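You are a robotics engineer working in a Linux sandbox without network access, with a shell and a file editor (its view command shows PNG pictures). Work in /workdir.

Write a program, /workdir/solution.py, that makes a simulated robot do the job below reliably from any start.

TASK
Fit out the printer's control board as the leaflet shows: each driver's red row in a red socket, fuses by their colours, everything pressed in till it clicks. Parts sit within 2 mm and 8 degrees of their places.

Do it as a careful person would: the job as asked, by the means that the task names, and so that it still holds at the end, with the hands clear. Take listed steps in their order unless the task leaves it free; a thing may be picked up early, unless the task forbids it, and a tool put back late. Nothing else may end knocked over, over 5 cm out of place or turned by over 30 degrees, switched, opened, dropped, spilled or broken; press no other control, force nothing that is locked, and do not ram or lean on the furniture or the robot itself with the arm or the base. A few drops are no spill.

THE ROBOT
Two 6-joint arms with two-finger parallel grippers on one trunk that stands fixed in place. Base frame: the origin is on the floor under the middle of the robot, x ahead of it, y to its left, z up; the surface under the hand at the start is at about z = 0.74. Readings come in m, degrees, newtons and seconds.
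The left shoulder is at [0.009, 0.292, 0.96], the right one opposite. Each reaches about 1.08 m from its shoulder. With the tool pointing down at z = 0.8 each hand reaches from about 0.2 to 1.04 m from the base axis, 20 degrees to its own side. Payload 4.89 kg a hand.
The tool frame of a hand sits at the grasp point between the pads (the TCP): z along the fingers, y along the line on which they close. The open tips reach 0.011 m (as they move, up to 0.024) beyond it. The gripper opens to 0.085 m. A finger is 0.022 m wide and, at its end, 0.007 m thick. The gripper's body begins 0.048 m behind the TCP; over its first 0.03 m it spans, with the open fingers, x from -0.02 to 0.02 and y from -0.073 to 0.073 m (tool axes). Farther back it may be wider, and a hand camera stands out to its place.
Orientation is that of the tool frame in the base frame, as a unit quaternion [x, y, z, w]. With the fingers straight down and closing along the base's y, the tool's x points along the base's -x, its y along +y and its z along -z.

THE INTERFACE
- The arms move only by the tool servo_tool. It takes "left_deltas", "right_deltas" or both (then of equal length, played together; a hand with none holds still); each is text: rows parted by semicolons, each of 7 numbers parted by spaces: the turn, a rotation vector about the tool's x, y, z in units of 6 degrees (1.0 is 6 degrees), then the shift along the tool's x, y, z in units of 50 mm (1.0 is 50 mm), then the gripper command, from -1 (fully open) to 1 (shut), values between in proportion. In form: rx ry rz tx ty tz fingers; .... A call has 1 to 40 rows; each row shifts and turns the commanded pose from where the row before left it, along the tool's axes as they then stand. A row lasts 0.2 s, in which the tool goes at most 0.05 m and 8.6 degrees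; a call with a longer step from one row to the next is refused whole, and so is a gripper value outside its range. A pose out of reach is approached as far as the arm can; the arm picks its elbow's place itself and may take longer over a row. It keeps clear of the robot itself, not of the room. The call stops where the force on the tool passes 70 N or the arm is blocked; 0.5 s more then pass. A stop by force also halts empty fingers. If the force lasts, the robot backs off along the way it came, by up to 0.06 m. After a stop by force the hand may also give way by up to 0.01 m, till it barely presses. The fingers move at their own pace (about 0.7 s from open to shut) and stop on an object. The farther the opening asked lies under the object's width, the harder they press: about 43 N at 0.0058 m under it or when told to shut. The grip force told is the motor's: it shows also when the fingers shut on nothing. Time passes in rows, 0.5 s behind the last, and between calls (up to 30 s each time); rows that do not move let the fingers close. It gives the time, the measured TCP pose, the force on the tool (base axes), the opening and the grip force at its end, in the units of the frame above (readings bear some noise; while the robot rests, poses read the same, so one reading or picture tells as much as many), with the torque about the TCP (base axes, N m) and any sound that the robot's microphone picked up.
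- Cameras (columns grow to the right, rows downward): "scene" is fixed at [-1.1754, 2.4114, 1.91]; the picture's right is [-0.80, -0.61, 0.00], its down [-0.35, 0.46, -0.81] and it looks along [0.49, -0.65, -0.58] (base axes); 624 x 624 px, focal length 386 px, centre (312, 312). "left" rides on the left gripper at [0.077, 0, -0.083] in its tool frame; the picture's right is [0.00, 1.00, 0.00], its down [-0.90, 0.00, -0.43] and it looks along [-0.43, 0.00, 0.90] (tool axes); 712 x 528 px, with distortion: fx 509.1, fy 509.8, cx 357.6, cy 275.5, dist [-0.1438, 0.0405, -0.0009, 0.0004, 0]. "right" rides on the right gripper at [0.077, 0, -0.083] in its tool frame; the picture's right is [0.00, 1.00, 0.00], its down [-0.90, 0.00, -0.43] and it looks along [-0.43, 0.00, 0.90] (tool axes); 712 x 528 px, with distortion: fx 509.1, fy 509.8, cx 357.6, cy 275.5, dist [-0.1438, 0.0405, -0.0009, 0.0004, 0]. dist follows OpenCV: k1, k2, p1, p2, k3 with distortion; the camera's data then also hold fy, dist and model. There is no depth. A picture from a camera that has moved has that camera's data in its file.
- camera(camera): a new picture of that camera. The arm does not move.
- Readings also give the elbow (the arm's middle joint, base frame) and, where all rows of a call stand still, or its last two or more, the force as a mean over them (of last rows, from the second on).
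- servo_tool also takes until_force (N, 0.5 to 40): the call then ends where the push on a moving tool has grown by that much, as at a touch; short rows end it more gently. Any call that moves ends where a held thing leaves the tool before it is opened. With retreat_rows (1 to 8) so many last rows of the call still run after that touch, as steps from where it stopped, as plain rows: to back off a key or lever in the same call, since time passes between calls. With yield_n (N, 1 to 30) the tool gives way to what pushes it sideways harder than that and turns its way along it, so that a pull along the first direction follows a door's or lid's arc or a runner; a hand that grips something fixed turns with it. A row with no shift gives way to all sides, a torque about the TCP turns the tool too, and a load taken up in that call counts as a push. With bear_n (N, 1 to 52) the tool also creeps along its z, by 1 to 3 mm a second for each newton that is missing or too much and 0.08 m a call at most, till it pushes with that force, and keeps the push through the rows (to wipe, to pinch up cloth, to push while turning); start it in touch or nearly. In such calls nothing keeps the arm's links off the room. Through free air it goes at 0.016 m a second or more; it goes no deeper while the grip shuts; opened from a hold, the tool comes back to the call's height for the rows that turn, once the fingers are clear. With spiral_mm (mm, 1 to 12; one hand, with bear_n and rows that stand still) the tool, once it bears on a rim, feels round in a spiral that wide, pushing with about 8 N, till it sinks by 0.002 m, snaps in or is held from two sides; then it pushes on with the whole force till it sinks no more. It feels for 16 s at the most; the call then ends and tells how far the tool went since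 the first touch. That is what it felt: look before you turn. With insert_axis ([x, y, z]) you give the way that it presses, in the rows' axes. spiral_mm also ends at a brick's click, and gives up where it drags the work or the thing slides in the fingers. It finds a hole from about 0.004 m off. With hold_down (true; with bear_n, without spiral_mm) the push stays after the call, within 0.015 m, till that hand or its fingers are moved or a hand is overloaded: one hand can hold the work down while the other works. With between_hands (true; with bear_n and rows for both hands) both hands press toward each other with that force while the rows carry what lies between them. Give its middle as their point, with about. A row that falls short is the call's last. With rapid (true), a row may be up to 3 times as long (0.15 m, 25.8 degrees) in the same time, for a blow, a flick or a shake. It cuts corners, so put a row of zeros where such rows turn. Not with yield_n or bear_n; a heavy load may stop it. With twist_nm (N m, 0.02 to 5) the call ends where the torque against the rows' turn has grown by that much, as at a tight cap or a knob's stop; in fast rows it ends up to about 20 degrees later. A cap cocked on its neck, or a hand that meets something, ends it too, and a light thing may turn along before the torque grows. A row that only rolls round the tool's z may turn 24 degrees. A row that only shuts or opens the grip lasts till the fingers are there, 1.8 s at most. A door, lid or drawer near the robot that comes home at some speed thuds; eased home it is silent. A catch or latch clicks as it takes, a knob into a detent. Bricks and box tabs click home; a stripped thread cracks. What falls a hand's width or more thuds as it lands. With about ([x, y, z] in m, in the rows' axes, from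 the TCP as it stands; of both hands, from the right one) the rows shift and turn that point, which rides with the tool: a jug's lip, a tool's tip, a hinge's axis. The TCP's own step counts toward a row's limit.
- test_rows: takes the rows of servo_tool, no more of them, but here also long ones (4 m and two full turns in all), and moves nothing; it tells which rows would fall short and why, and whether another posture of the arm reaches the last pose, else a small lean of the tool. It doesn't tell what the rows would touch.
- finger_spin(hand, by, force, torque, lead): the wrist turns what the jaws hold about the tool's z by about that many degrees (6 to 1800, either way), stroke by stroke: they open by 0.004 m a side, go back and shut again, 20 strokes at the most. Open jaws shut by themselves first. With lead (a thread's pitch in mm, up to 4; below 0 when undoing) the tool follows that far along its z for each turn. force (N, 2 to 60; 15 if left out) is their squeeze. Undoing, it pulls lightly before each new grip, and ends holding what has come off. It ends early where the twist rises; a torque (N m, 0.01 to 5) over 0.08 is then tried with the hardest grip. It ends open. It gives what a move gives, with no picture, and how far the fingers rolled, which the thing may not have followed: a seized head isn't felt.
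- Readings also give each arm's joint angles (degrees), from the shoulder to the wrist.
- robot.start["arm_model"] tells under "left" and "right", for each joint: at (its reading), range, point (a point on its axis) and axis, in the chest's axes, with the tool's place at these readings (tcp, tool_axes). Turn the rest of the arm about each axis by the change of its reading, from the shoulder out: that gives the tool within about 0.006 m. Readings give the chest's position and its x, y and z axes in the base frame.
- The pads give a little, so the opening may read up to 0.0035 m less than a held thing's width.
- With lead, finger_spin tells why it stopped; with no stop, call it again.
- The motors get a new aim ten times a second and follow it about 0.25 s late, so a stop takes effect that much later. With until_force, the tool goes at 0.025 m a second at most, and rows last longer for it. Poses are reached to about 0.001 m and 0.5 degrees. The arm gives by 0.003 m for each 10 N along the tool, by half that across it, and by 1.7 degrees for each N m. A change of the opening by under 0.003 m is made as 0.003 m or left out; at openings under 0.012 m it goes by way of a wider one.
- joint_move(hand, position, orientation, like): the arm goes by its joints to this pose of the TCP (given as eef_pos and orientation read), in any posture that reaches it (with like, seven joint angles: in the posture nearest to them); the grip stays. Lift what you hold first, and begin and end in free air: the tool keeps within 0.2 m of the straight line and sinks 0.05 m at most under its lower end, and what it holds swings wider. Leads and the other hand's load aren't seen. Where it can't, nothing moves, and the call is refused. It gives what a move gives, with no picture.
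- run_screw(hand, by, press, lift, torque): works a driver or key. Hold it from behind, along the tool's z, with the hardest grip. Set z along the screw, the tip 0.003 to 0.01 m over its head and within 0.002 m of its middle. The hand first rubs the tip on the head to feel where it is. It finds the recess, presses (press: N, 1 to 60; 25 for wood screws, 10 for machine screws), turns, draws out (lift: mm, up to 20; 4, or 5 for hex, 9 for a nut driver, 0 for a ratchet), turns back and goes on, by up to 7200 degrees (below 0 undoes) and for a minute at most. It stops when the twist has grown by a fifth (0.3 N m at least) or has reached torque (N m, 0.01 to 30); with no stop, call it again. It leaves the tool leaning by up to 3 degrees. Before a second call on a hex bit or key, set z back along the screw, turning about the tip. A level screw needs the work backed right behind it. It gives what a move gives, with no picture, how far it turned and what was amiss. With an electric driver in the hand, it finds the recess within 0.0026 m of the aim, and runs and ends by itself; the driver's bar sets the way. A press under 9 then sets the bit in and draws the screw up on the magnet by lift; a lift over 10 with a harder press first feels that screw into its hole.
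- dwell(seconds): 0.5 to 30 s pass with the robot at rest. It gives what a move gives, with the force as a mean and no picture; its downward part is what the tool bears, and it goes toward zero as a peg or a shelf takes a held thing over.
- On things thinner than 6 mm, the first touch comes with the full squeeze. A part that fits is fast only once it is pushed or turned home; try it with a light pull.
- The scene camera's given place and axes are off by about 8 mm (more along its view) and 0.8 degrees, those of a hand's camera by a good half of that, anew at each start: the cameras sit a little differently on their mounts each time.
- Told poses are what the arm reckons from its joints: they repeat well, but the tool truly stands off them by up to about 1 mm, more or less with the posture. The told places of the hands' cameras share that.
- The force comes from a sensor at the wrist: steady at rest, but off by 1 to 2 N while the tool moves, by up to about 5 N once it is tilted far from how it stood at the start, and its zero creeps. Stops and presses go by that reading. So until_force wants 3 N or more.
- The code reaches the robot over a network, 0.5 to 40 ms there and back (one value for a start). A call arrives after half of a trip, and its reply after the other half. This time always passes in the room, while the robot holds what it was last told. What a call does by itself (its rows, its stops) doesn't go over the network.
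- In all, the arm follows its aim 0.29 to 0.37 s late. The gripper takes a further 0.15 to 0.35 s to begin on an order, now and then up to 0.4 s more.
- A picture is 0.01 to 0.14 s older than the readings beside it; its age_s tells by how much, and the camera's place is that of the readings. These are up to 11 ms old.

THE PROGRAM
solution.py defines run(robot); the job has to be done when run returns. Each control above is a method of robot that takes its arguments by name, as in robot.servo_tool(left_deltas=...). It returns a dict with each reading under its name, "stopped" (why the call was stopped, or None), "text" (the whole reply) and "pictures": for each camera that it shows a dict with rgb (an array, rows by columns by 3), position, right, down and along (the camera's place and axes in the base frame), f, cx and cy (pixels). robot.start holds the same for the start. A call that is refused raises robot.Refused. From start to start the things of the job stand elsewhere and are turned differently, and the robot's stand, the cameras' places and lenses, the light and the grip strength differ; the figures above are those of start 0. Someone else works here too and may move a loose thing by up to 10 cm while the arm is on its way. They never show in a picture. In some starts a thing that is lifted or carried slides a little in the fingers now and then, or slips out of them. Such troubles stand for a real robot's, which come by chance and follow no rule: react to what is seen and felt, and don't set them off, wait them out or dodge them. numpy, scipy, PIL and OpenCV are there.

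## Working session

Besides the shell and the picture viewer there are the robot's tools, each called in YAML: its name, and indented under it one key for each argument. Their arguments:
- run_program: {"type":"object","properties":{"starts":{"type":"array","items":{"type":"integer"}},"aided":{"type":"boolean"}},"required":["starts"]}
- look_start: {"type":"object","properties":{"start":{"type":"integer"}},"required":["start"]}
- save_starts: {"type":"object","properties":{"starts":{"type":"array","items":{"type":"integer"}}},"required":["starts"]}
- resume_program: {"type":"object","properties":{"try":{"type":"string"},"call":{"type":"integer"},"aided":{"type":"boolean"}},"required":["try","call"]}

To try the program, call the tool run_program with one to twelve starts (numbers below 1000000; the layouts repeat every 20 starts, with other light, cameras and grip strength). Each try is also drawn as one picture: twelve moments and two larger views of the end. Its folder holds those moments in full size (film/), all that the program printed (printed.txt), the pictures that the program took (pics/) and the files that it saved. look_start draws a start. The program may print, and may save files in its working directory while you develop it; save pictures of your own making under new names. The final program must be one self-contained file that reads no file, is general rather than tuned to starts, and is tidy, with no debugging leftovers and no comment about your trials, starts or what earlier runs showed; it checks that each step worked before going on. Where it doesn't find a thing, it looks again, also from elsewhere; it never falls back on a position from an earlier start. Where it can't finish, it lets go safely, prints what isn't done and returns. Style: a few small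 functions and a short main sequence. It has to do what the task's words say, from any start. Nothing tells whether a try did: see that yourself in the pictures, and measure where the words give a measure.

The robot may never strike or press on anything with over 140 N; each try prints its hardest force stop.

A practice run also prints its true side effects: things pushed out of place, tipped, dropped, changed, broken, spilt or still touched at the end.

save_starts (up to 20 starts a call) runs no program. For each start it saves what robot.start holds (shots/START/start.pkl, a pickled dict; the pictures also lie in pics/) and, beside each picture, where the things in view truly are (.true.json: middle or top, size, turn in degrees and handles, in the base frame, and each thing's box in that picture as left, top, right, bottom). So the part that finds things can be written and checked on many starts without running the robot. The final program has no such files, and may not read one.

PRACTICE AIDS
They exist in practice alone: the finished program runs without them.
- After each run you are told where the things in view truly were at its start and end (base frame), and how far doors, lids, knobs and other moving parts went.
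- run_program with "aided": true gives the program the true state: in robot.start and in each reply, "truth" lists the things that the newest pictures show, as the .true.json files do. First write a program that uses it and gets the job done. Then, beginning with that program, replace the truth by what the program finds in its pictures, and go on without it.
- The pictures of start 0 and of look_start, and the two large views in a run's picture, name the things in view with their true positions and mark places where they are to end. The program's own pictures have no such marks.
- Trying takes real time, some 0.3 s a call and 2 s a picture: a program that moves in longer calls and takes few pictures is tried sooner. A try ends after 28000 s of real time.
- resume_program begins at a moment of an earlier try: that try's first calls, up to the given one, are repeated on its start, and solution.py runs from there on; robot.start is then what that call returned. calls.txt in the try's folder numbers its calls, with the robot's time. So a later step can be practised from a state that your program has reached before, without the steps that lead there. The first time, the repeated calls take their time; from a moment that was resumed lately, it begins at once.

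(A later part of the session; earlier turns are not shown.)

```bash
cd /workdir; wc -l src/*
```

```text
   25 src/00_head.py
  142 src/10_geom.py
  140 src/20_models.py
  255 src/30_vision.py
  118 src/35_table.py
  109 src/40_arm.py
  128 src/50_bench.py
  130 src/60_plan.py
  189 src/70_act.py
   53 src/90_main.py
 1289 total
```

```bash
cd /workdir; cat src/00_head.py src/10_geom.py src/20_models.py
```

```text
"""Fit out the printer's control board: drivers, fuses, relay, terminal plugs, fan mount.

One arm does the work. Its camera is calibrated on the board, and every thing is found by fitting a
box model to pictures. Lying parts go by way of a free spot near the table's edge, where the hand
has room to tilt and take them by their top end. Poses are 4x4 matrices, in metres, in the base frame.
"""
from dataclasses import dataclass, replace
from functools import cache, cached_property, lru_cache
from itertools import product

import cv2
import numpy as np
from scipy.optimize import least_squares
from scipy.spatial.transform import Rotation

MM = 0.001
X, Y, Z = np.eye(3)
TABLE_Z = 0.74
LOW_Z, SAFE_Z = TABLE_Z + 0.04, TABLE_Z + 0.108


class Trouble(Exception):
    """A step that did not work out."""


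# ---------------------------------------------------------------- geometry

def unit(v):
    return np.asarray(v, float) / np.linalg.norm(v, axis=-1, keepdims=True)


def turn(axis, degrees):
    return Rotation.from_rotvec(unit(axis) * np.radians(degrees)).as_matrix()


def heading(degrees):
    return np.array([np.cos(np.radians(degrees)), np.sin(np.radians(degrees)), 0.0])


def bearing(v):
    return np.degrees(np.arctan2(v[1], v[0]))


def angle(a, b):
    return np.degrees(np.arccos(np.clip(unit(a) @ unit(b), -1, 1)))


def axes(z, x):
    """The rotation with this z axis whose x axis is nearest to x."""
    z = unit(z)
    x = unit(x - z * (x @ z))
    return np.c_[x, np.cross(z, x), z]


def pose(position=(0, 0, 0), rotation=np.eye(3)):
    T = np.eye(4)
    T[:3, :3], T[:3, 3] = rotation, position
    return T


def inverse(T):
    return pose(-T[:3, :3].T @ T[:3, 3], T[:3, :3].T)


def apply(T, points):
    return points @ T[:3, :3].T + T[:3, 3]


def shifted(T, shift):
    return pose(T[:3, 3] + shift, T[:3, :3])


def nudged(T, step, pivot):
    """T turned by the rotation vector step[:3] about the pivot and shifted by step[3:]."""
    R = Rotation.from_rotvec(step[:3]).as_matrix()
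    return pose(pivot + step[3:] - R @ pivot, R) @ T


def distance(A, B):
    return np.linalg.norm(A[:3, 3] - B[:3, 3])


def swivel(A, B):
    """The angle between the orientations of two poses."""
    return np.degrees(np.arccos(np.clip((np.sum(A[:3, :3] * B[:3, :3]) - 1) / 2, -1, 1)))


def span(middle, size):
    return middle - size / 2, middle + size / 2


class Shape:
    """Boxes (material, x range, y range, z range in mm) in a thing's own frame."""

    def __init__(self, boxes):
        self.boxes = list(boxes)
        self.material = np.array([list(MATERIALS).index(box[0]) for box in self.boxes])
        ranges = np.sort([box[1:] for box in self.boxes], axis=2) * MM
        self.low, self.high = ranges[..., 0], ranges[..., 1]
        self.corners = np.array([corner for box in ranges for corner in product(*box)])
        self.middle = (self.low.min(0) + self.high.max(0)) / 2
        self.size = self.high.max(0) - self.low.min(0)
        self.radius = np.linalg.norm(self.corners - self.middle, axis=1).max()
        self.area = self.size.prod() / self.size.min() / MM ** 2

    @cached_property
    def outline(self):
        """Points along all box edges, and their directions."""
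        points, directions = [], []
        for (low, high), axis in product(zip(self.low, self.high), range(3)):
            count = int((high[axis] - low[axis]) / max(self.radius / 50, 0.7 * MM))
            steps = list(zip(low, high))
            steps[axis] = np.linspace(low[axis], high[axis], count + 2)[1:-1]
            points += product(*steps)
            directions += [np.eye(3)[axis]] * 4 * count
        return np.array(points), np.array(directions)


@dataclass(eq=False)
class Thing:
    """A shape at a pose."""
    shape: Shape
    pose: np.ndarray

    def at(self, T):
        return Thing(self.shape, T)

    @property
    def middle(self):
        return apply(self.pose, self.shape.middle)

    @property
    def corners(self):
        return apply(self.pose, self.shape.corners)

    def cast(self, origin, rays):
        """Distance, material (0 for a miss) and face axis of each ray's first hit."""
        shape, towards = self.shape, self.middle - origin
        hits = np.zeros((3, len(rays)))
        hits[0] = np.inf
        close = towards @ towards - (rays @ towards) ** 2 < shape.radius ** 2
        start = apply(inverse(self.pose), origin)
        slope = (1 / (rays[close] @ self.pose[:3, :3] + 1e-12)).T.astype(np.float32)[:, None]
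        a, b = ((side - start).T.astype(np.float32)[..., None] * slope for side in (shape.low, shape.high))
        entries = np.minimum(a, b)
        near, far = entries.max(0), np.maximum(a, b).min(0)
        near[(near > far) | (far < 0)] = np.inf
        box, ray = near.argmin(0), np.arange(near.shape[1])
        hits[:, close] = near[box, ray], shape.material[box] * np.isfinite(near[box, ray]), entries[:, box, ray].argmax(0)
        return hits

    @cached_property
    def points(self):
        return np.r_[self.corners, apply(self.pose, self.shape.outline[0])]

    def clearance(self, points, most):
        """The distance to the nearest of the points, or most if that is less."""
        shape, local = self.shape, apply(inverse(self.pose), points)
        local = local[(np.abs(local - shape.middle) < shape.size / 2 + most).all(1), None]
        return np.linalg.norm(np.maximum(np.maximum(shape.low - local, local - shape.high), 0), axis=2).min(initial=most)

    def room(self, others, most):
        """The distance to the nearest of the other things, or most if that is less."""
        near = [other for other in others if self.clearance(other.middle[None], other.shape.radius + most) < other.shape.radius + most]
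        return min((a.clearance(b.points, most) for other in near for a, b in ((self, other), (other, self))), default=most)


# ---------------------------------------------------------------- the things

# Each material's colour relative to the table top, and how readily its pixels show each tint.
TINTS = ("pale", "dark", "red", "orange", "yellow", "green", "blue")
MATERIALS = {
    "table": ((1.0, 1.0, 1.0), {"pale": 1}),
    "steel": ((1.0, 1.0, 1.0), {"pale": 1}),
    "white": ((1.2, 1.2, 1.2), {"pale": 1}),
    "grey": ((0.6, 0.6, 0.6), {"pale": 1, "dark": 0.3}),
    "black": ((0.25, 0.25, 0.25), {"dark": 1}),
    "red": ((1.0, 0.2, 0.2), {"red": 1}),
    "orange": ((1.2, 0.65, 0.15), {"orange": 1}),
    "yellow": ((1.2, 1.05, 0.2), {"yellow": 1}),
    "gold": ((1.0, 0.8, 0.35), {"yellow": 0.5, "orange": 0.5, "pale": 0.5, "dark": 0.1}),
    "pins": ((1.0, 0.9, 0.65), {"yellow": 0.5, "orange": 0.5, "pale": 0.8, "dark": 0.1, "red": 0.1}),
    "green": ((0.3, 0.8, 0.35), {"green": 1}),
    "pcb": ((0.2, 0.35, 0.25), {"green": 0.6, "dark": 0.2, "pale": 0.7}),
    "blue": ((0.2, 0.4, 0.9), {"blue": 1, "dark": 0.1}),
}
COLOURS = np.array([colour for colour, _ in MATERIALS.values()])
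LOG_ODDS = np.log([[shown.get(tint, 0.04) for tint in TINTS] for _, shown in MATERIALS.values()])


class Part(Shape):
    """A part, upright as it sits on the board.

    It is first spotted as a patch of its colour. rests are the turns (axis, degrees) in which it can lie. handles are the ways to hold it: the axis
    along which the jaws close, the height and the width there, and how low the fingertips may go if
    it is to be put in that way, all in mm. A keyed part fits only one way round.
    """

    def __init__(self, name, colour, keyed, boxes, rests, handles):
        super().__init__(boxes)
        self.name, self.keyed, self.handles = name, keyed, handles
        self.tint = next(iter(MATERIALS[colour][1]))
        self.patch = max(np.sort(np.ptp(box[1:], axis=1))[1:].prod() for box in boxes if box[0] == colour)
        turns = [turn(*rest) for rest in rests]
        self.rests = [pose([*-(R @ self.middle)[:2], -(self.corners @ R[2]).min()], R) for R in turns]


DRIVER = Part(
    "driver", "blue", True,
    [("white", span(0, 15.2), span(0, 20.3), (2.45, 4.05)), ("blue", span(0, 10), span(0, 14), (4.05, 17))]
    + [box for colour, x in (("red", -6.35), ("black", 6.35))
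       for box in ((colour, span(x, 2.5), span(0, 20.3), (0, 2.45)), (colour, span(x, 2.5), span(0, 20.3), (4.05, 5)),
                   ("pins", span(x, 0.7), span(0, 18.8), (-6, 0)))],
    [(Y, 102), (Y, -102), (Y, 0), (X, 104), (X, -104), (X, 180)],
    [(Y, 10, 14, 5.7), (X, 10, 10, 5.7), (Y, 2.4, 20.3, None), (X, 2.4, 15.2, None), (Z, 5.5, 23, None)])
FUSES = [Part(
    f"{colour} fuse", colour, False,
    [(colour, span(0, 4.8), span(0, 18.6), (0, 10.5)), (colour, span(0, 5.5), span(0, 19), (10.5, 12.6))]
    + [("steel", span(0, 0.7), span(y, 5.2), (-6.5, 0)) for y in (-4.65, 4.65)],
    [(Y, 88), (X, 90), (X, 180)],
    [(Y, 7, 19, 1.5), (X, 7, 5.5, 1.5), (Y, 7, 19, None), (Z, 3, 19.1, None)])
    for colour in ("red", "blue", "yellow")]
RELAY = Part(
    "relay", "black", False,
    [("black", span(0, 22), span(0, 15.5), (0, 24))]
    + [("gold", span(x, 0.8), span(0, 9.8), (-7.9, 0)) for x in (-4.55, 4.55)],
    [(X, 90), (Y, 90), (X, 180)],
    [(X, 14, 22, 2), (Y, 14, 15.6, 2), (X, 12, 22, None), (Y, 12, 15.6, None), (Z, 8, 32, None)])
PLUG = Part(
    "plug", "green", True,
    [("green", span(0, 20.4), span(0, 11.2), (8, 22)), ("green", span(0, 19), (-2, 4.5), (0, 8))]
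    + [box for x in (-7.62, -2.54, 2.54, 7.62) for box in (("steel", span(x, 3.3), span(0.45, 3.3), (21.7, 22.1)),
                                                           ("black", span(x, 3.2), (-5.65, -4.6), (11, 15.5)))],
    [(X, 90), (X, -90), (X, 0), (Y, 90), (Y, -90), (X, 180)],
    [(Y, 18.5, 11.2, 14.6), (X, 14, 20.4, None), (Y, 14, 11.2, None), (Z, 11, 22, None)])
FAN_MOUNT = Part(
    "fan mount", "black", False,
    [("orange", span(0, 147.2), span(0, 43.8), (0, 4.8)), ("black", span(0, 39.5), span(0, 39.5), (4.8, 14.6))]
    + [box for x in (-80, 80) for box in (("orange", span(x, 16.8), span(0, 4), (0, 7.7)),
                                          ("orange", span(x, 4), span(0, 16.8), (0, 7.7)))],
    [(X, 0)],
    [(Y, 9, 40, 5.8), (X, 9, 40, 5.8)])
PARTS = [FAN_MOUNT, PLUG, DRIVER, *FUSES, RELAY]

# The board's frame is in the middle of its top face: x along the row of drivers, y towards that row.
BOARD_HEIGHT = 53.7 * MM
DRIVER_X, FUSE_X, PLUG_X = (-56, -28, 0, 28, 56), (-74, -48, -22), (42, 72)
BOARD = Shape(
    [("steel", span(0, 200), span(0, 110), (-53.7, -5)),
     ("pcb", span(0, 180), span(0, 96), (-1.6, 0)),
     ("white", span(12, 18.2), span(-27, 18.2), (0, 8))]
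    + [box for x in DRIVER_X for box in (("red", span(x - 6.35, 4.8), span(20, 23.2), (0, 8.5)),
                                         ("black", (x - 3.95, x + 8.75), span(20, 23.2), (0, 8.5)))]
    + [box for fuse, x in zip(FUSES, FUSE_X) for box in (("black", span(x, 6.4), span(-25, 22), (0, 9)),
                                                         (fuse.tint, span(x, 16), span(-42.25, 7.6), (-1, 0.02)))]
    + [box for x in PLUG_X for box in (("green", span(x, 23.8), span(-30.5, 11.8), (0, 9)),
                                       ("green", span(x, 23.8), (-26, -24.6), (9, 15)))]
    + [box for x in (-80, 80) for box in (("steel", span(x, 8), span(20, 8), (0, 33)),
                                          ("steel", span(x, 4.5), span(20, 4.5), (33, 39)))])
RACK_Y = (-58, 0, 58)
RACK = Shape([("steel", span(0, 43.6), span(0, 167.6), (0, 2.5))]
             + [("grey", span(0, 9.5), span(y, 26), (2.5, 11)) for y in RACK_Y])


@dataclass(frozen=True)
class Seat:
    """Where a part belongs on the board and how deep it goes in, in mm.

    A socket that grips right behind its mouth has a rim: the shift that sets the part on it instead.
    """
    part: Part
    place: tuple
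    depth: float
    rim: tuple = None


# In the leaflet's order.
SEATS = ([Seat(DRIVER, (x, 20, 8.5), 6) for x in DRIVER_X]
         + [Seat(fuse, (x, -25, 9), 6.5, (0, 3, 0)) for fuse, x in zip(FUSES, FUSE_X)]
         + [Seat(RELAY, (12, -27, 8), 7.9, (2.8, 0, 0))]
         + [Seat(PLUG, (x, -31.75, 1), 8, (0, -2.6, 0)) for x in PLUG_X]
         + [Seat(FAN_MOUNT, (0, 20, 33), 6)])


def fingertip(gap):
    """How far the fingertips reach beyond the TCP: they swing on links as the jaws close."""
    return np.sqrt(0.05715 ** 2 - (gap / 2 - 0.0051) ** 2) - 0.0328


@cache
def hand_shape(half):
    """The gripper and its camera in the tool's frame, with the jaws half mm from the middle."""
    tip = fingertip(2 * half * MM) / MM
    fingers = [("black", span(0, width), (side * half, side * (half + thickness)), (tip - back, tip - front))
               for side in (-1, 1)
               for width, thickness, front, back in ((22, 7.5, 0, 20), (22, 13, 20, 38), (27, 27, 36, 50), (39, 36, 50, 75))]
    return Shape(fingers + [("black", span(0, 44), span(0, 2 * max(54, half + 36)), (-90, -48)),
                            ("black", span(0, 82), span(0, 84), (-200, -88)),
                            ("black", (-58, -27), span(0, 50), (-115, -71)),
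                            ("black", (61, 101), span(0, 50), (-114, -73)),
                            ("black", (37, 101), span(0, 50), (-130, -110))])


def hand_at(tool, gap):
    return Thing(hand_shape(round(gap / MM * 2) / 4), tool)
```

```bash
cd /workdir; cat src/30_vision.py src/35_table.py
```

```text
# ---------------------------------------------------------------- pictures

class View:
    """A hand camera's picture. The correction of the camera's mount is shared with its arm."""

    def __init__(self, picture, mount, lens, gap):
        self.mount, self.told = mount, told_pose(picture)
        self.tool = self.told @ inverse(lens)
        hand = hand_at(self.tool, gap)
        self.fingers = Thing(Shape(hand.shape.boxes[:8]), self.tool)
        self.matrix = np.array([[picture["f"], 0, picture["cx"]], [0, picture["fy"], picture["cy"]], [0, 0, 1]])
        self.dist = np.array(picture["dist"], float)
        rgb = cv2.GaussianBlur(picture["rgb"].astype(np.float32), (0, 0), 0.7)
        self.rgb = rgb / table_colour(rgb)
        self.tint = tints(self.rgb)

    @property
    def camera(self):
        return self.told @ mount_correction(*self.mount)

    def project(self, points):
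        local = apply(inverse(self.camera), points)
        a, b = np.moveaxis(np.clip(local[..., :2] / np.maximum(local[..., 2:], 1e-3), -1.5, 1.5), -1, 0)
        k1, k2, p1, p2, k3 = self.dist
        r = a * a + b * b
        scale = 1 + r * (k1 + r * (k2 + r * k3))
        bent = np.stack([a * scale + 2 * p1 * a * b + p2 * (r + 2 * a * a),
                         b * scale + 2 * p2 * a * b + p1 * (r + 2 * b * b)], -1)
        return bent * self.matrix.diagonal()[:2] + self.matrix[:2, 2]

    def rays(self, pixels):
        flat = cv2.undistortPoints(np.reshape(pixels, (-1, 1, 2)).astype(float), self.matrix, self.dist)[:, 0]
        return unit(np.c_[flat, np.ones(len(flat))] @ self.camera[:3, :3].T)

    def on_level(self, pixel, z):
        origin, ray = self.camera[:3, 3], self.rays(pixel)[0]
        return origin + ray * (z - origin[2]) / min(ray[2], -0.05)

    def range(self, points):
        return np.linalg.norm(points - self.camera[:3, 3], axis=-1)

    def across(self, point, size):
        """How many pixels a length covers at that point."""
        return size * self.matrix[0, 0] / self.range(point)

    def inside(self, pixels, margin=0):
        return ((pixels >= margin) & (pixels <= np.array(self.tint.shape[::-1]) - 1 - margin)).all(-1)

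    def cast(self, scene, rays):
        """Distance, material and face axis where the rays first meet the fingers or a thing of the scene."""
        hits = np.array([thing.cast(self.camera[:3, 3], rays) for thing in (self.fingers, *scene)])
        depth, material, face = hits[hits[:, 0].argmin(0), :, np.arange(len(rays))].T
        return depth, material.astype(int), face

    def sees(self, points, scene, margin=0):
        depth = self.cast(scene, unit(points - self.camera[:3, 3]))[0]
        return self.inside(self.project(points), margin) & (depth > self.range(points) - 0.2 * MM)


def told_pose(picture):
    return pose(picture["position"], axes(picture["along"], np.array(picture["right"])))


@lru_cache(16)
def mount_correction(*step):
    return nudged(np.eye(4), np.array(step), np.zeros(3))


def table_colour(rgb):
    """The commonest colour among the picture's brighter, greyish pixels."""
    pixels = rgb[::4, ::4].reshape(-1, 3) + 1
    pixels = pixels[pixels.min(1) > 0.7 * pixels.max(1)]
    pixels = pixels[pixels.mean(1) > 0.55 * np.percentile(pixels.mean(1), 85)]
    return np.median(pixels, 0)


def tints(rgb):
    """Each pixel's index into TINTS."""
    hue, saturation, value = cv2.split(cv2.cvtColor(rgb, cv2.COLOR_RGB2HSV))
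    coloured = (saturation > 0.3) & (saturation * value > 0.09)
    by_hue = np.array([2, 3, 4, 5, 6, 2])[np.digitize(hue, [15, 38, 75, 180, 290])]
    return np.where(coloured, by_hue, value < 0.42).astype(np.uint8)


def sample(image, pixels, method=cv2.INTER_LINEAR):
    pixels = pixels.astype(np.float32)
    return cv2.remap(image, pixels[..., 0], pixels[..., 1], method, borderMode=cv2.BORDER_REPLICATE)


def find_edges(view, thing, reach, scene):
    """For the thing's visible edge points: the points, picture normals, best pixels nearby, contrasts."""
    own, directions = thing.shape.outline
    keep = view.sees(apply(thing.pose, own), [thing, *scene], reach + 2)
    if not keep.any():
        return np.zeros((0, 3)), np.zeros((0, 2)), np.zeros((0, 2)), np.zeros(0)
    own, points = own[keep], apply(thing.pose, own[keep])
    pixels = view.project(points)
    along = view.project(points + 0.1 * MM * directions[keep] @ thing.pose[:3, :3].T) - pixels
    normals = unit(along[:, ::-1] * (1, -1) + 1e-9)
    (_, behind, face), (_, ahead, other_face) = (view.cast([thing, *scene], view.rays(pixels + side * normals))
                                                 for side in (-1, 1))
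    keep = (behind != ahead) | ((face != other_face) & (behind > 0))
    for side in (-4, 4):
        keep &= view.cast(scene, view.rays(pixels + side * normals))[0] > view.range(points) + 2 * MM
    change = COLOURS[ahead] - COLOURS[behind]
    plain = np.linalg.norm(change, axis=1) < 0.2
    change = unit(np.where(plain[:, None], 1.0, change - 0.5 * change.mean(1, keepdims=True)))

    offsets = np.arange(-reach - 1, reach + 1.1, 0.5)
    profiles = sample(view.rgb, pixels[:, None] + offsets[:, None] * normals[:, None])
    slopes = np.einsum("nsc,nc->ns", profiles[:, 4:] - profiles[:, :-4], change)
    offset, contrast = peaks(np.where(plain[:, None], 0.6 * np.abs(slopes), slopes), offsets[2:-2])
    return own[keep], normals[keep], (pixels + offset[:, None] * normals)[keep], contrast[keep]


def peaks(curves, offsets):
    """Place and height of each curve's best peak, preferring those near offset 0."""
    rows, last = np.arange(len(curves)), len(offsets) - 2
    best = np.clip((curves * np.exp(-0.5 * (offsets / offsets[-1]) ** 2)).argmax(1), 1, last)
    best = np.clip(best + curves[rows[:, None], best[:, None] + (-1, 0, 1)].argmax(1) - 1, 1, last)
    before, peak, after = (curves[rows, best + k] for k in (-1, 0, 1))
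    between = np.clip(0.5 * (after - before) / np.maximum(2 * peak - before - after, 1e-6), -1, 1)
    return offsets[best] + between * (offsets[1] - offsets[0]), np.maximum(peak, 0) * (peak >= np.maximum(before, after))


def solve(views, edges, thing, start, freedom, tolerance, frame=np.eye(3), calibrate=False):
    """The thing, moved to lay its edge points on their pixels to within about tolerance pixels.

    freedom is how far it is likely to be turned about the frame's x, y, z (degrees) and shifted along
    them (mm) from the start. With calibrate, the camera's mount is corrected too.
    """
    mount = views[0].mount
    scales = np.r_[np.radians(freedom[:3]), np.multiply(freedom[3:], MM), np.repeat([np.radians(1), 5 * MM], 3)]
    weights = np.clip(np.concatenate([found[3] for found in edges]) / 0.25, 0, 0.5)

    def place(values):
        step = values * scales[:len(values)]
        if calibrate:
            mount[:] = step[6:]
        return nudged(start.pose, np.r_[frame @ step[:3], frame @ step[3:6]], start.middle)

    def misses(values):
        T = place(values)
        errors = np.concatenate([((view.project(apply(T, points)) - pixels) * normals).sum(1)
                                 for view, (points, normals, pixels, _) in zip(views, edges)]) / tolerance
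        return np.r_[weights * np.sign(errors) * np.sqrt(np.log1p(errors ** 2)), values]

    turned = Rotation.from_matrix(thing.pose[:3, :3] @ start.pose[:3, :3].T).as_rotvec()
    so_far = (np.r_[turned @ frame, (thing.middle - start.middle) @ frame, mount] / scales)[:12 if calibrate else 6]
    found = least_squares(lambda change: misses(so_far + change), 0 * so_far, method="lm", ftol=1e-4, max_nfev=200)
    return thing.at(place(so_far + found.x))


def fit(views, start, freedom, scene=(), reaches=(8, 5, 3, 2), frame=np.eye(3)):
    """The thing, moved till its edges lie on the pictures' edges, searching ever fewer pixels away."""
    thing = start
    for reach in reaches:
        edges = [find_edges(view, thing, reach, scene) for view in views]
        thing = solve(views, edges, thing, start, freedom, reach / 4, frame)
    return thing


def edge_support(views, thing, scene=()):
    """From 0 to 1: how clearly the pictures show the thing's edges where they ought to be."""
    support = [np.zeros(10)]
    for view in views:
        points, _, pixels, contrast = find_edges(view, thing, 2, scene)
        misses = np.linalg.norm(view.project(apply(thing.pose, points)) - pixels, axis=1)
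        support.append(np.clip(contrast / 0.1, 0, 1) * np.exp(-0.5 * misses ** 2))
    return np.concatenate(support).mean()


def pixel_grid(view, point, radius, cell, scene):
    """Rays through a square grid around the point, and there each material's log odds against the scene."""
    steps = np.arange(-radius, radius + 1) * cell
    pixels = np.stack(np.meshgrid(steps, steps), -1) + view.project(point)
    rays = view.rays(pixels)
    depth, background, _ = (values.reshape(pixels.shape[:2]) for values in view.cast(scene, rays))
    shown = np.array([sample(view.tint, pixels + cell * np.array(spot), cv2.INTER_NEAREST)
                      for spot in product((-0.25, 0.25), repeat=2)])
    evidence = (LOG_ODDS[:, shown] - LOG_ODDS[background, shown]).mean(1)
    return rays.reshape(*depth.shape, 3), np.float32(evidence * (view.inside(pixels) & (depth > view.range(point))))


def colour_support(views, thing, scene=()):
    """How well the thing explains the colours: log odds summed over its area in square mm, mean of the views."""
    total = 0.0
    for view in views:
        cell = thing.shape.radius / 24
        rays, evidence = pixel_grid(view, thing.middle, 24, view.across(thing.middle, cell), scene)
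        material = thing.cast(view.camera[:3, 3], rays.reshape(-1, 3))[1].astype(int)
        hit = np.flatnonzero(material)
        total += evidence.reshape(len(evidence), -1)[material[hit], hit].sum() * (cell / MM) ** 2
    return total / len(views)


def search(view, shape, rests, spot, step, scene=()):
    """The shape in each rest and turn about the vertical where it best fits the colours near the spot, best first.

    The rests are poses on the floor; the spot is a point near the shape's middle.
    """
    size, guesses, pixel = max(16, int(shape.radius / (4 * MM))), [], view.project(spot)
    slack, cell = size * 2 // 3, view.across(spot, shape.radius) / size
    rays, evidence = pixel_grid(view, spot, size + slack, cell, scene)
    rays = rays[slack:-slack, slack:-slack]
    for rest, yaw in product(rests, range(0, 360, step)):
        thing = Thing(shape, pose(rotation=turn(Z, yaw)) @ rest)
        thing = thing.at(shifted(thing.pose, view.on_level(pixel, thing.middle[2]) - thing.middle))
        material = thing.cast(view.camera[:3, 3], rays.reshape(-1, 3))[1].reshape(rays.shape[:2])
        scores = sum(cv2.matchTemplate(evidence[m], np.float32(material == m), cv2.TM_CCORR) for m in set(shape.material))
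        _, score, _, offset = cv2.minMaxLoc(scores)
        best = view.on_level(pixel + (np.array(offset) - slack) * cell, thing.middle[2])
        guesses.append((score, thing.at(shifted(thing.pose, best - thing.middle))))
    return [thing for _, thing in sorted(guesses, key=lambda guess: -guess[0])]


def spots(view, part, level):
    """The middles, on that level, of the picture's patches that have the part's tint and about its size."""
    mask = cv2.morphologyEx(np.uint8(view.tint == TINTS.index(part.tint)), cv2.MORPH_CLOSE, np.ones((3, 3)))
    _, _, stats, centres = cv2.connectedComponentsWithStats(cv2.morphologyEx(mask, cv2.MORPH_OPEN, np.ones((3, 3))))
    found = [(area, view.on_level(centre, level)) for area, centre in zip(stats[1:, 4], centres[1:])]
    return [spot for area, spot in found if 0.22 < area / view.across(spot, MM) ** 2 / part.patch < 3.5]


def distinct(guesses, count):
    """The first few guesses that are turned differently."""
    kept = []
    for guess in guesses:
        if len(kept) < count and all(swivel(guess.pose, other.pose) > 30 for other in kept):
            kept.append(guess)
    return kept


def find_board(view, shape):
    """The board as one picture shows it, or None."""
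    green = cv2.blur(np.float32(view.tint == TINTS.index("green")), (121, 121))
    spot = view.on_level(cv2.minMaxLoc(green)[3], TABLE_Z + BOARD_HEIGHT / 2)
    guesses = search(view, shape, [pose((TABLE_Z + BOARD_HEIGHT) * Z)], spot, 4)
    boards = [fit([view], guess, (0.3, 0.3, 5, 8, 8, 8), reaches=(16, 12, 8, 5, 3, 2)) for guess in distinct(guesses, 2)]
    board = max(boards, key=lambda board: edge_support([view], board))
    note("board", board.middle * 1e3, bearing(board.pose[:3, 0]), np.array([(edge_support([view], b), colour_support([view], b)) for b in boards]).ravel())  # DBG
    return board if edge_support([view], board) > 0.45 and colour_support([view], board) > 3000 else None


def agree(sightings):
    """The one board that all (view, board) sightings show, once the camera's mount is corrected."""
    views, seen = [view for view, _ in sightings], sightings[-1][1]
    start = board = seen.at(pose([*seen.pose[:2, 3], TABLE_Z + BOARD_HEIGHT], axes(Z, seen.pose[:3, 0])))
    edges = [find_edges(view, seen, 2, ()) for view, seen in sightings]
    for tolerance in (20, 4, 1, 0.5):
        board = solve(views, edges, board, start, (0.05, 0.05, 3, 5, 5, 0.01), tolerance, calibrate=True)
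    note("calibrated", board.middle * 1e3, bearing(board.pose[:3, 0]), np.degrees(views[0].mount[:3]), views[0].mount[3:] * 1e3, np.array([edge_support([v], board) for v in views]))  # DBG
    return board


# ---------------------------------------------------------------- the table

class Table:
    """The table top. Its frame lies on the front edge, with x pointing away from the robot.

    The leaflet leans back from about BACK behind the edge, and clutter is taken to be TALL.
    """
    BACK, TALL, CELL = 0.41, 0.065, 2 * MM

    def __init__(self, views, board):
        centre, steps = np.r_[board.middle[:2], TABLE_Z], np.arange(-0.5, 0.5, 4 * MM)
        cells = plane(steps, steps)
        pale = np.sign(mosaic(views, centre + cells, [board], lambda view: (view.tint == 0) - 0.5))
        edges = []
        for yaw in bearing(centre) + np.arange(-50, 50, 0.5):
            profile = np.histogram(cells @ heading(yaw), steps[steps < 0], weights=pale)[0]
            rise = np.correlate(profile, np.repeat([-1, 1], 4))
            edges.append((rise.max(), yaw, steps[rise.argmax() + 4]))
        _, self.yaw, offset = max(edges)
        self.pose = pose(centre + offset * heading(self.yaw), turn(Z, self.yaw))
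        front = apply(inverse(self.pose), centre + cells[pale > 0])
        self.ends = np.percentile(front[np.abs(front[:, 0] - 0.03) < 0.02, 1], [0.5, 99.5])
        self.back = max(self.BACK, apply(inverse(self.pose), board.corners)[:, 0].max())
        self.cells = apply(self.pose, plane(np.arange(0, self.back, self.CELL), np.arange(-0.5, 0.5, self.CELL)))
        self.free = np.ones(self.cells.shape[:2])

    def holds(self, point):
        depth, side, _ = apply(inverse(self.pose), point)
        return 0 < depth < self.back and abs(side) < 0.5

    def map_clutter(self, views, scene):
        """Note the large coloured patches that no known thing accounts for."""
        coloured = np.uint8(mosaic(views, self.cells, scene, lambda view: view.tint > 1) > 0.6)
        clutter = cv2.morphologyEx(coloured, cv2.MORPH_OPEN, np.ones((7, 7)))
        self.free = np.minimum(cv2.distanceTransform(1 - clutter, cv2.DIST_L2, 3) * self.CELL, 1)

    def clearance(self, points):
        """How far the points keep above the table, its neighbours and the leaflet."""
        depth, side, height = apply(inverse(self.pose), points).T
        overhang = np.minimum(-depth, np.minimum(side - self.ends[0], self.ends[1] - side))
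        return np.minimum(np.maximum(height, overhang - 5 * MM), self.back + 0.45 * height - depth).min()

    def from_clutter(self, points):
        """Each point's level distance from the nearest clutter."""
        depth, side, _ = apply(inverse(self.pose), points).T
        index = np.clip(np.c_[depth, side + 0.5] // self.CELL, 0, np.array(self.free.shape) - 1).astype(int)
        return self.free[tuple(index.T)] + np.maximum(-depth, 0)

    def cluttered(self, points):
        return (self.from_clutter(points)[points[:, 2] < TABLE_Z + self.TALL] < 0.012).any()


def plane(xs, ys):
    return np.stack(np.broadcast_arrays(xs[:, None], ys, 0.0), -1)


def mosaic(views, cells, scene, image):
    """The mean of image(view) at each cell over the views that see it, and 0 where none does."""
    seen = np.array([view.sees(cells.reshape(-1, 3), scene).reshape(cells.shape[:2]) for view in views])
    values = [sample(np.float32(image(view)), view.project(cells)) for view in views]
    return (seen * values).sum(0) / np.maximum(seen.sum(0), 1)


def find_rack(views, table, scene):
    """The fuse rack, known by its three dark holders in a row, or None."""
    def darkness(view):
        grey = view.rgb.mean(2)
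        return np.minimum(1 - grey / cv2.morphologyEx(grey, cv2.MORPH_CLOSE, np.ones((25, 25))), 0.5)

    dark = np.float32(mosaic(views, table.cells + 0.01 * Z, scene, darkness))
    steps, guesses = np.arange(-45, 46) * table.CELL, []
    for yaw in range(0, 180, 3):
        across, along, _ = np.moveaxis(plane(steps, steps) @ turn(Z, yaw) / MM, -1, 0)
        stripes = [(np.abs(across) < 5) * np.select([np.abs(along - y) < 13, np.abs(along - y) < 26], [1.0, -1.0])
                   for y in RACK_Y]
        scores = sum(np.sqrt(np.maximum(cv2.filter2D(dark, -1, stripe, borderType=cv2.BORDER_CONSTANT), 0))
                     for stripe in stripes)
        _, score, _, (column, row) = cv2.minMaxLoc(scores)
        guesses.append((score, Thing(RACK, pose(table.cells[row, column], turn(Z, table.yaw + yaw)))))
    racks = [fit(views, guess, (0.01, 0.01, 2, 2, 2, 0.01), scene, (4, 3, 2))
             for guess in distinct([guess for _, guess in sorted(guesses, key=lambda guess: -guess[0])], 4)]
    rack = max(racks, key=lambda rack: edge_support(views, rack, scene))
    note("rack", show(rack), np.array([edge_support(views, r, scene) for r in racks]), np.sort([g[0] for g in guesses])[::-4][:5])  # DBG
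    return rack if edge_support(views, rack, scene) > 0.25 else None


def likeness(views, thing, scene):
    """How well the thing explains the pictures: 1 or more for the right part at the right pose."""
    return edge_support(views, thing, scene) + 0.15 * min(colour_support(views, thing, scene) / thing.shape.area, 4.5)


def recognise(views, part, spot, scene, freedom, floor=TABLE_Z):
    """(likeness, thing) for the part's pose near the spot that explains the views best."""
    found, rests = [(0, None)], [shifted(rest, floor * Z) for rest in part.rests]
    for guess in distinct(search(views[0], part, rests, spot, 4 if part is FAN_MOUNT else 15, scene), 8):
        if colour_support(views[:1], guess, scene) > 0.5 * part.area:
            thing = fit(views, guess, freedom, scene, (5, 3, 2))
            found.append((likeness(views, thing, scene), thing))
    return max(found, key=lambda pair: pair[0])


def find_parts(views, table, scene):
    """All loose parts that the pictures show."""
    found = []
    for part, view in product(PARTS, views):
        for spot in spots(view, part, TABLE_Z + 7 * MM):
            known = [thing for score, thing in found if score > 1]
            if table.holds(spot) and view.sees(spot[None], scene, 12)[0] and all(
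                    thing.clearance(spot[None], 1) > 4 * MM for thing in known):
                found.append(recognise([view], part, spot, scene, (1, 1, 10, 2, 2, 0.5)))
    things = []
    for score, thing in sorted(found, key=lambda pair: -pair[0]):
        if score > 0.75 and all(other.clearance(thing.middle[None], 1) > 4 * MM for other in things):
            things.append(thing)
            note("part", score, show(thing))  # DBG
    return things
```

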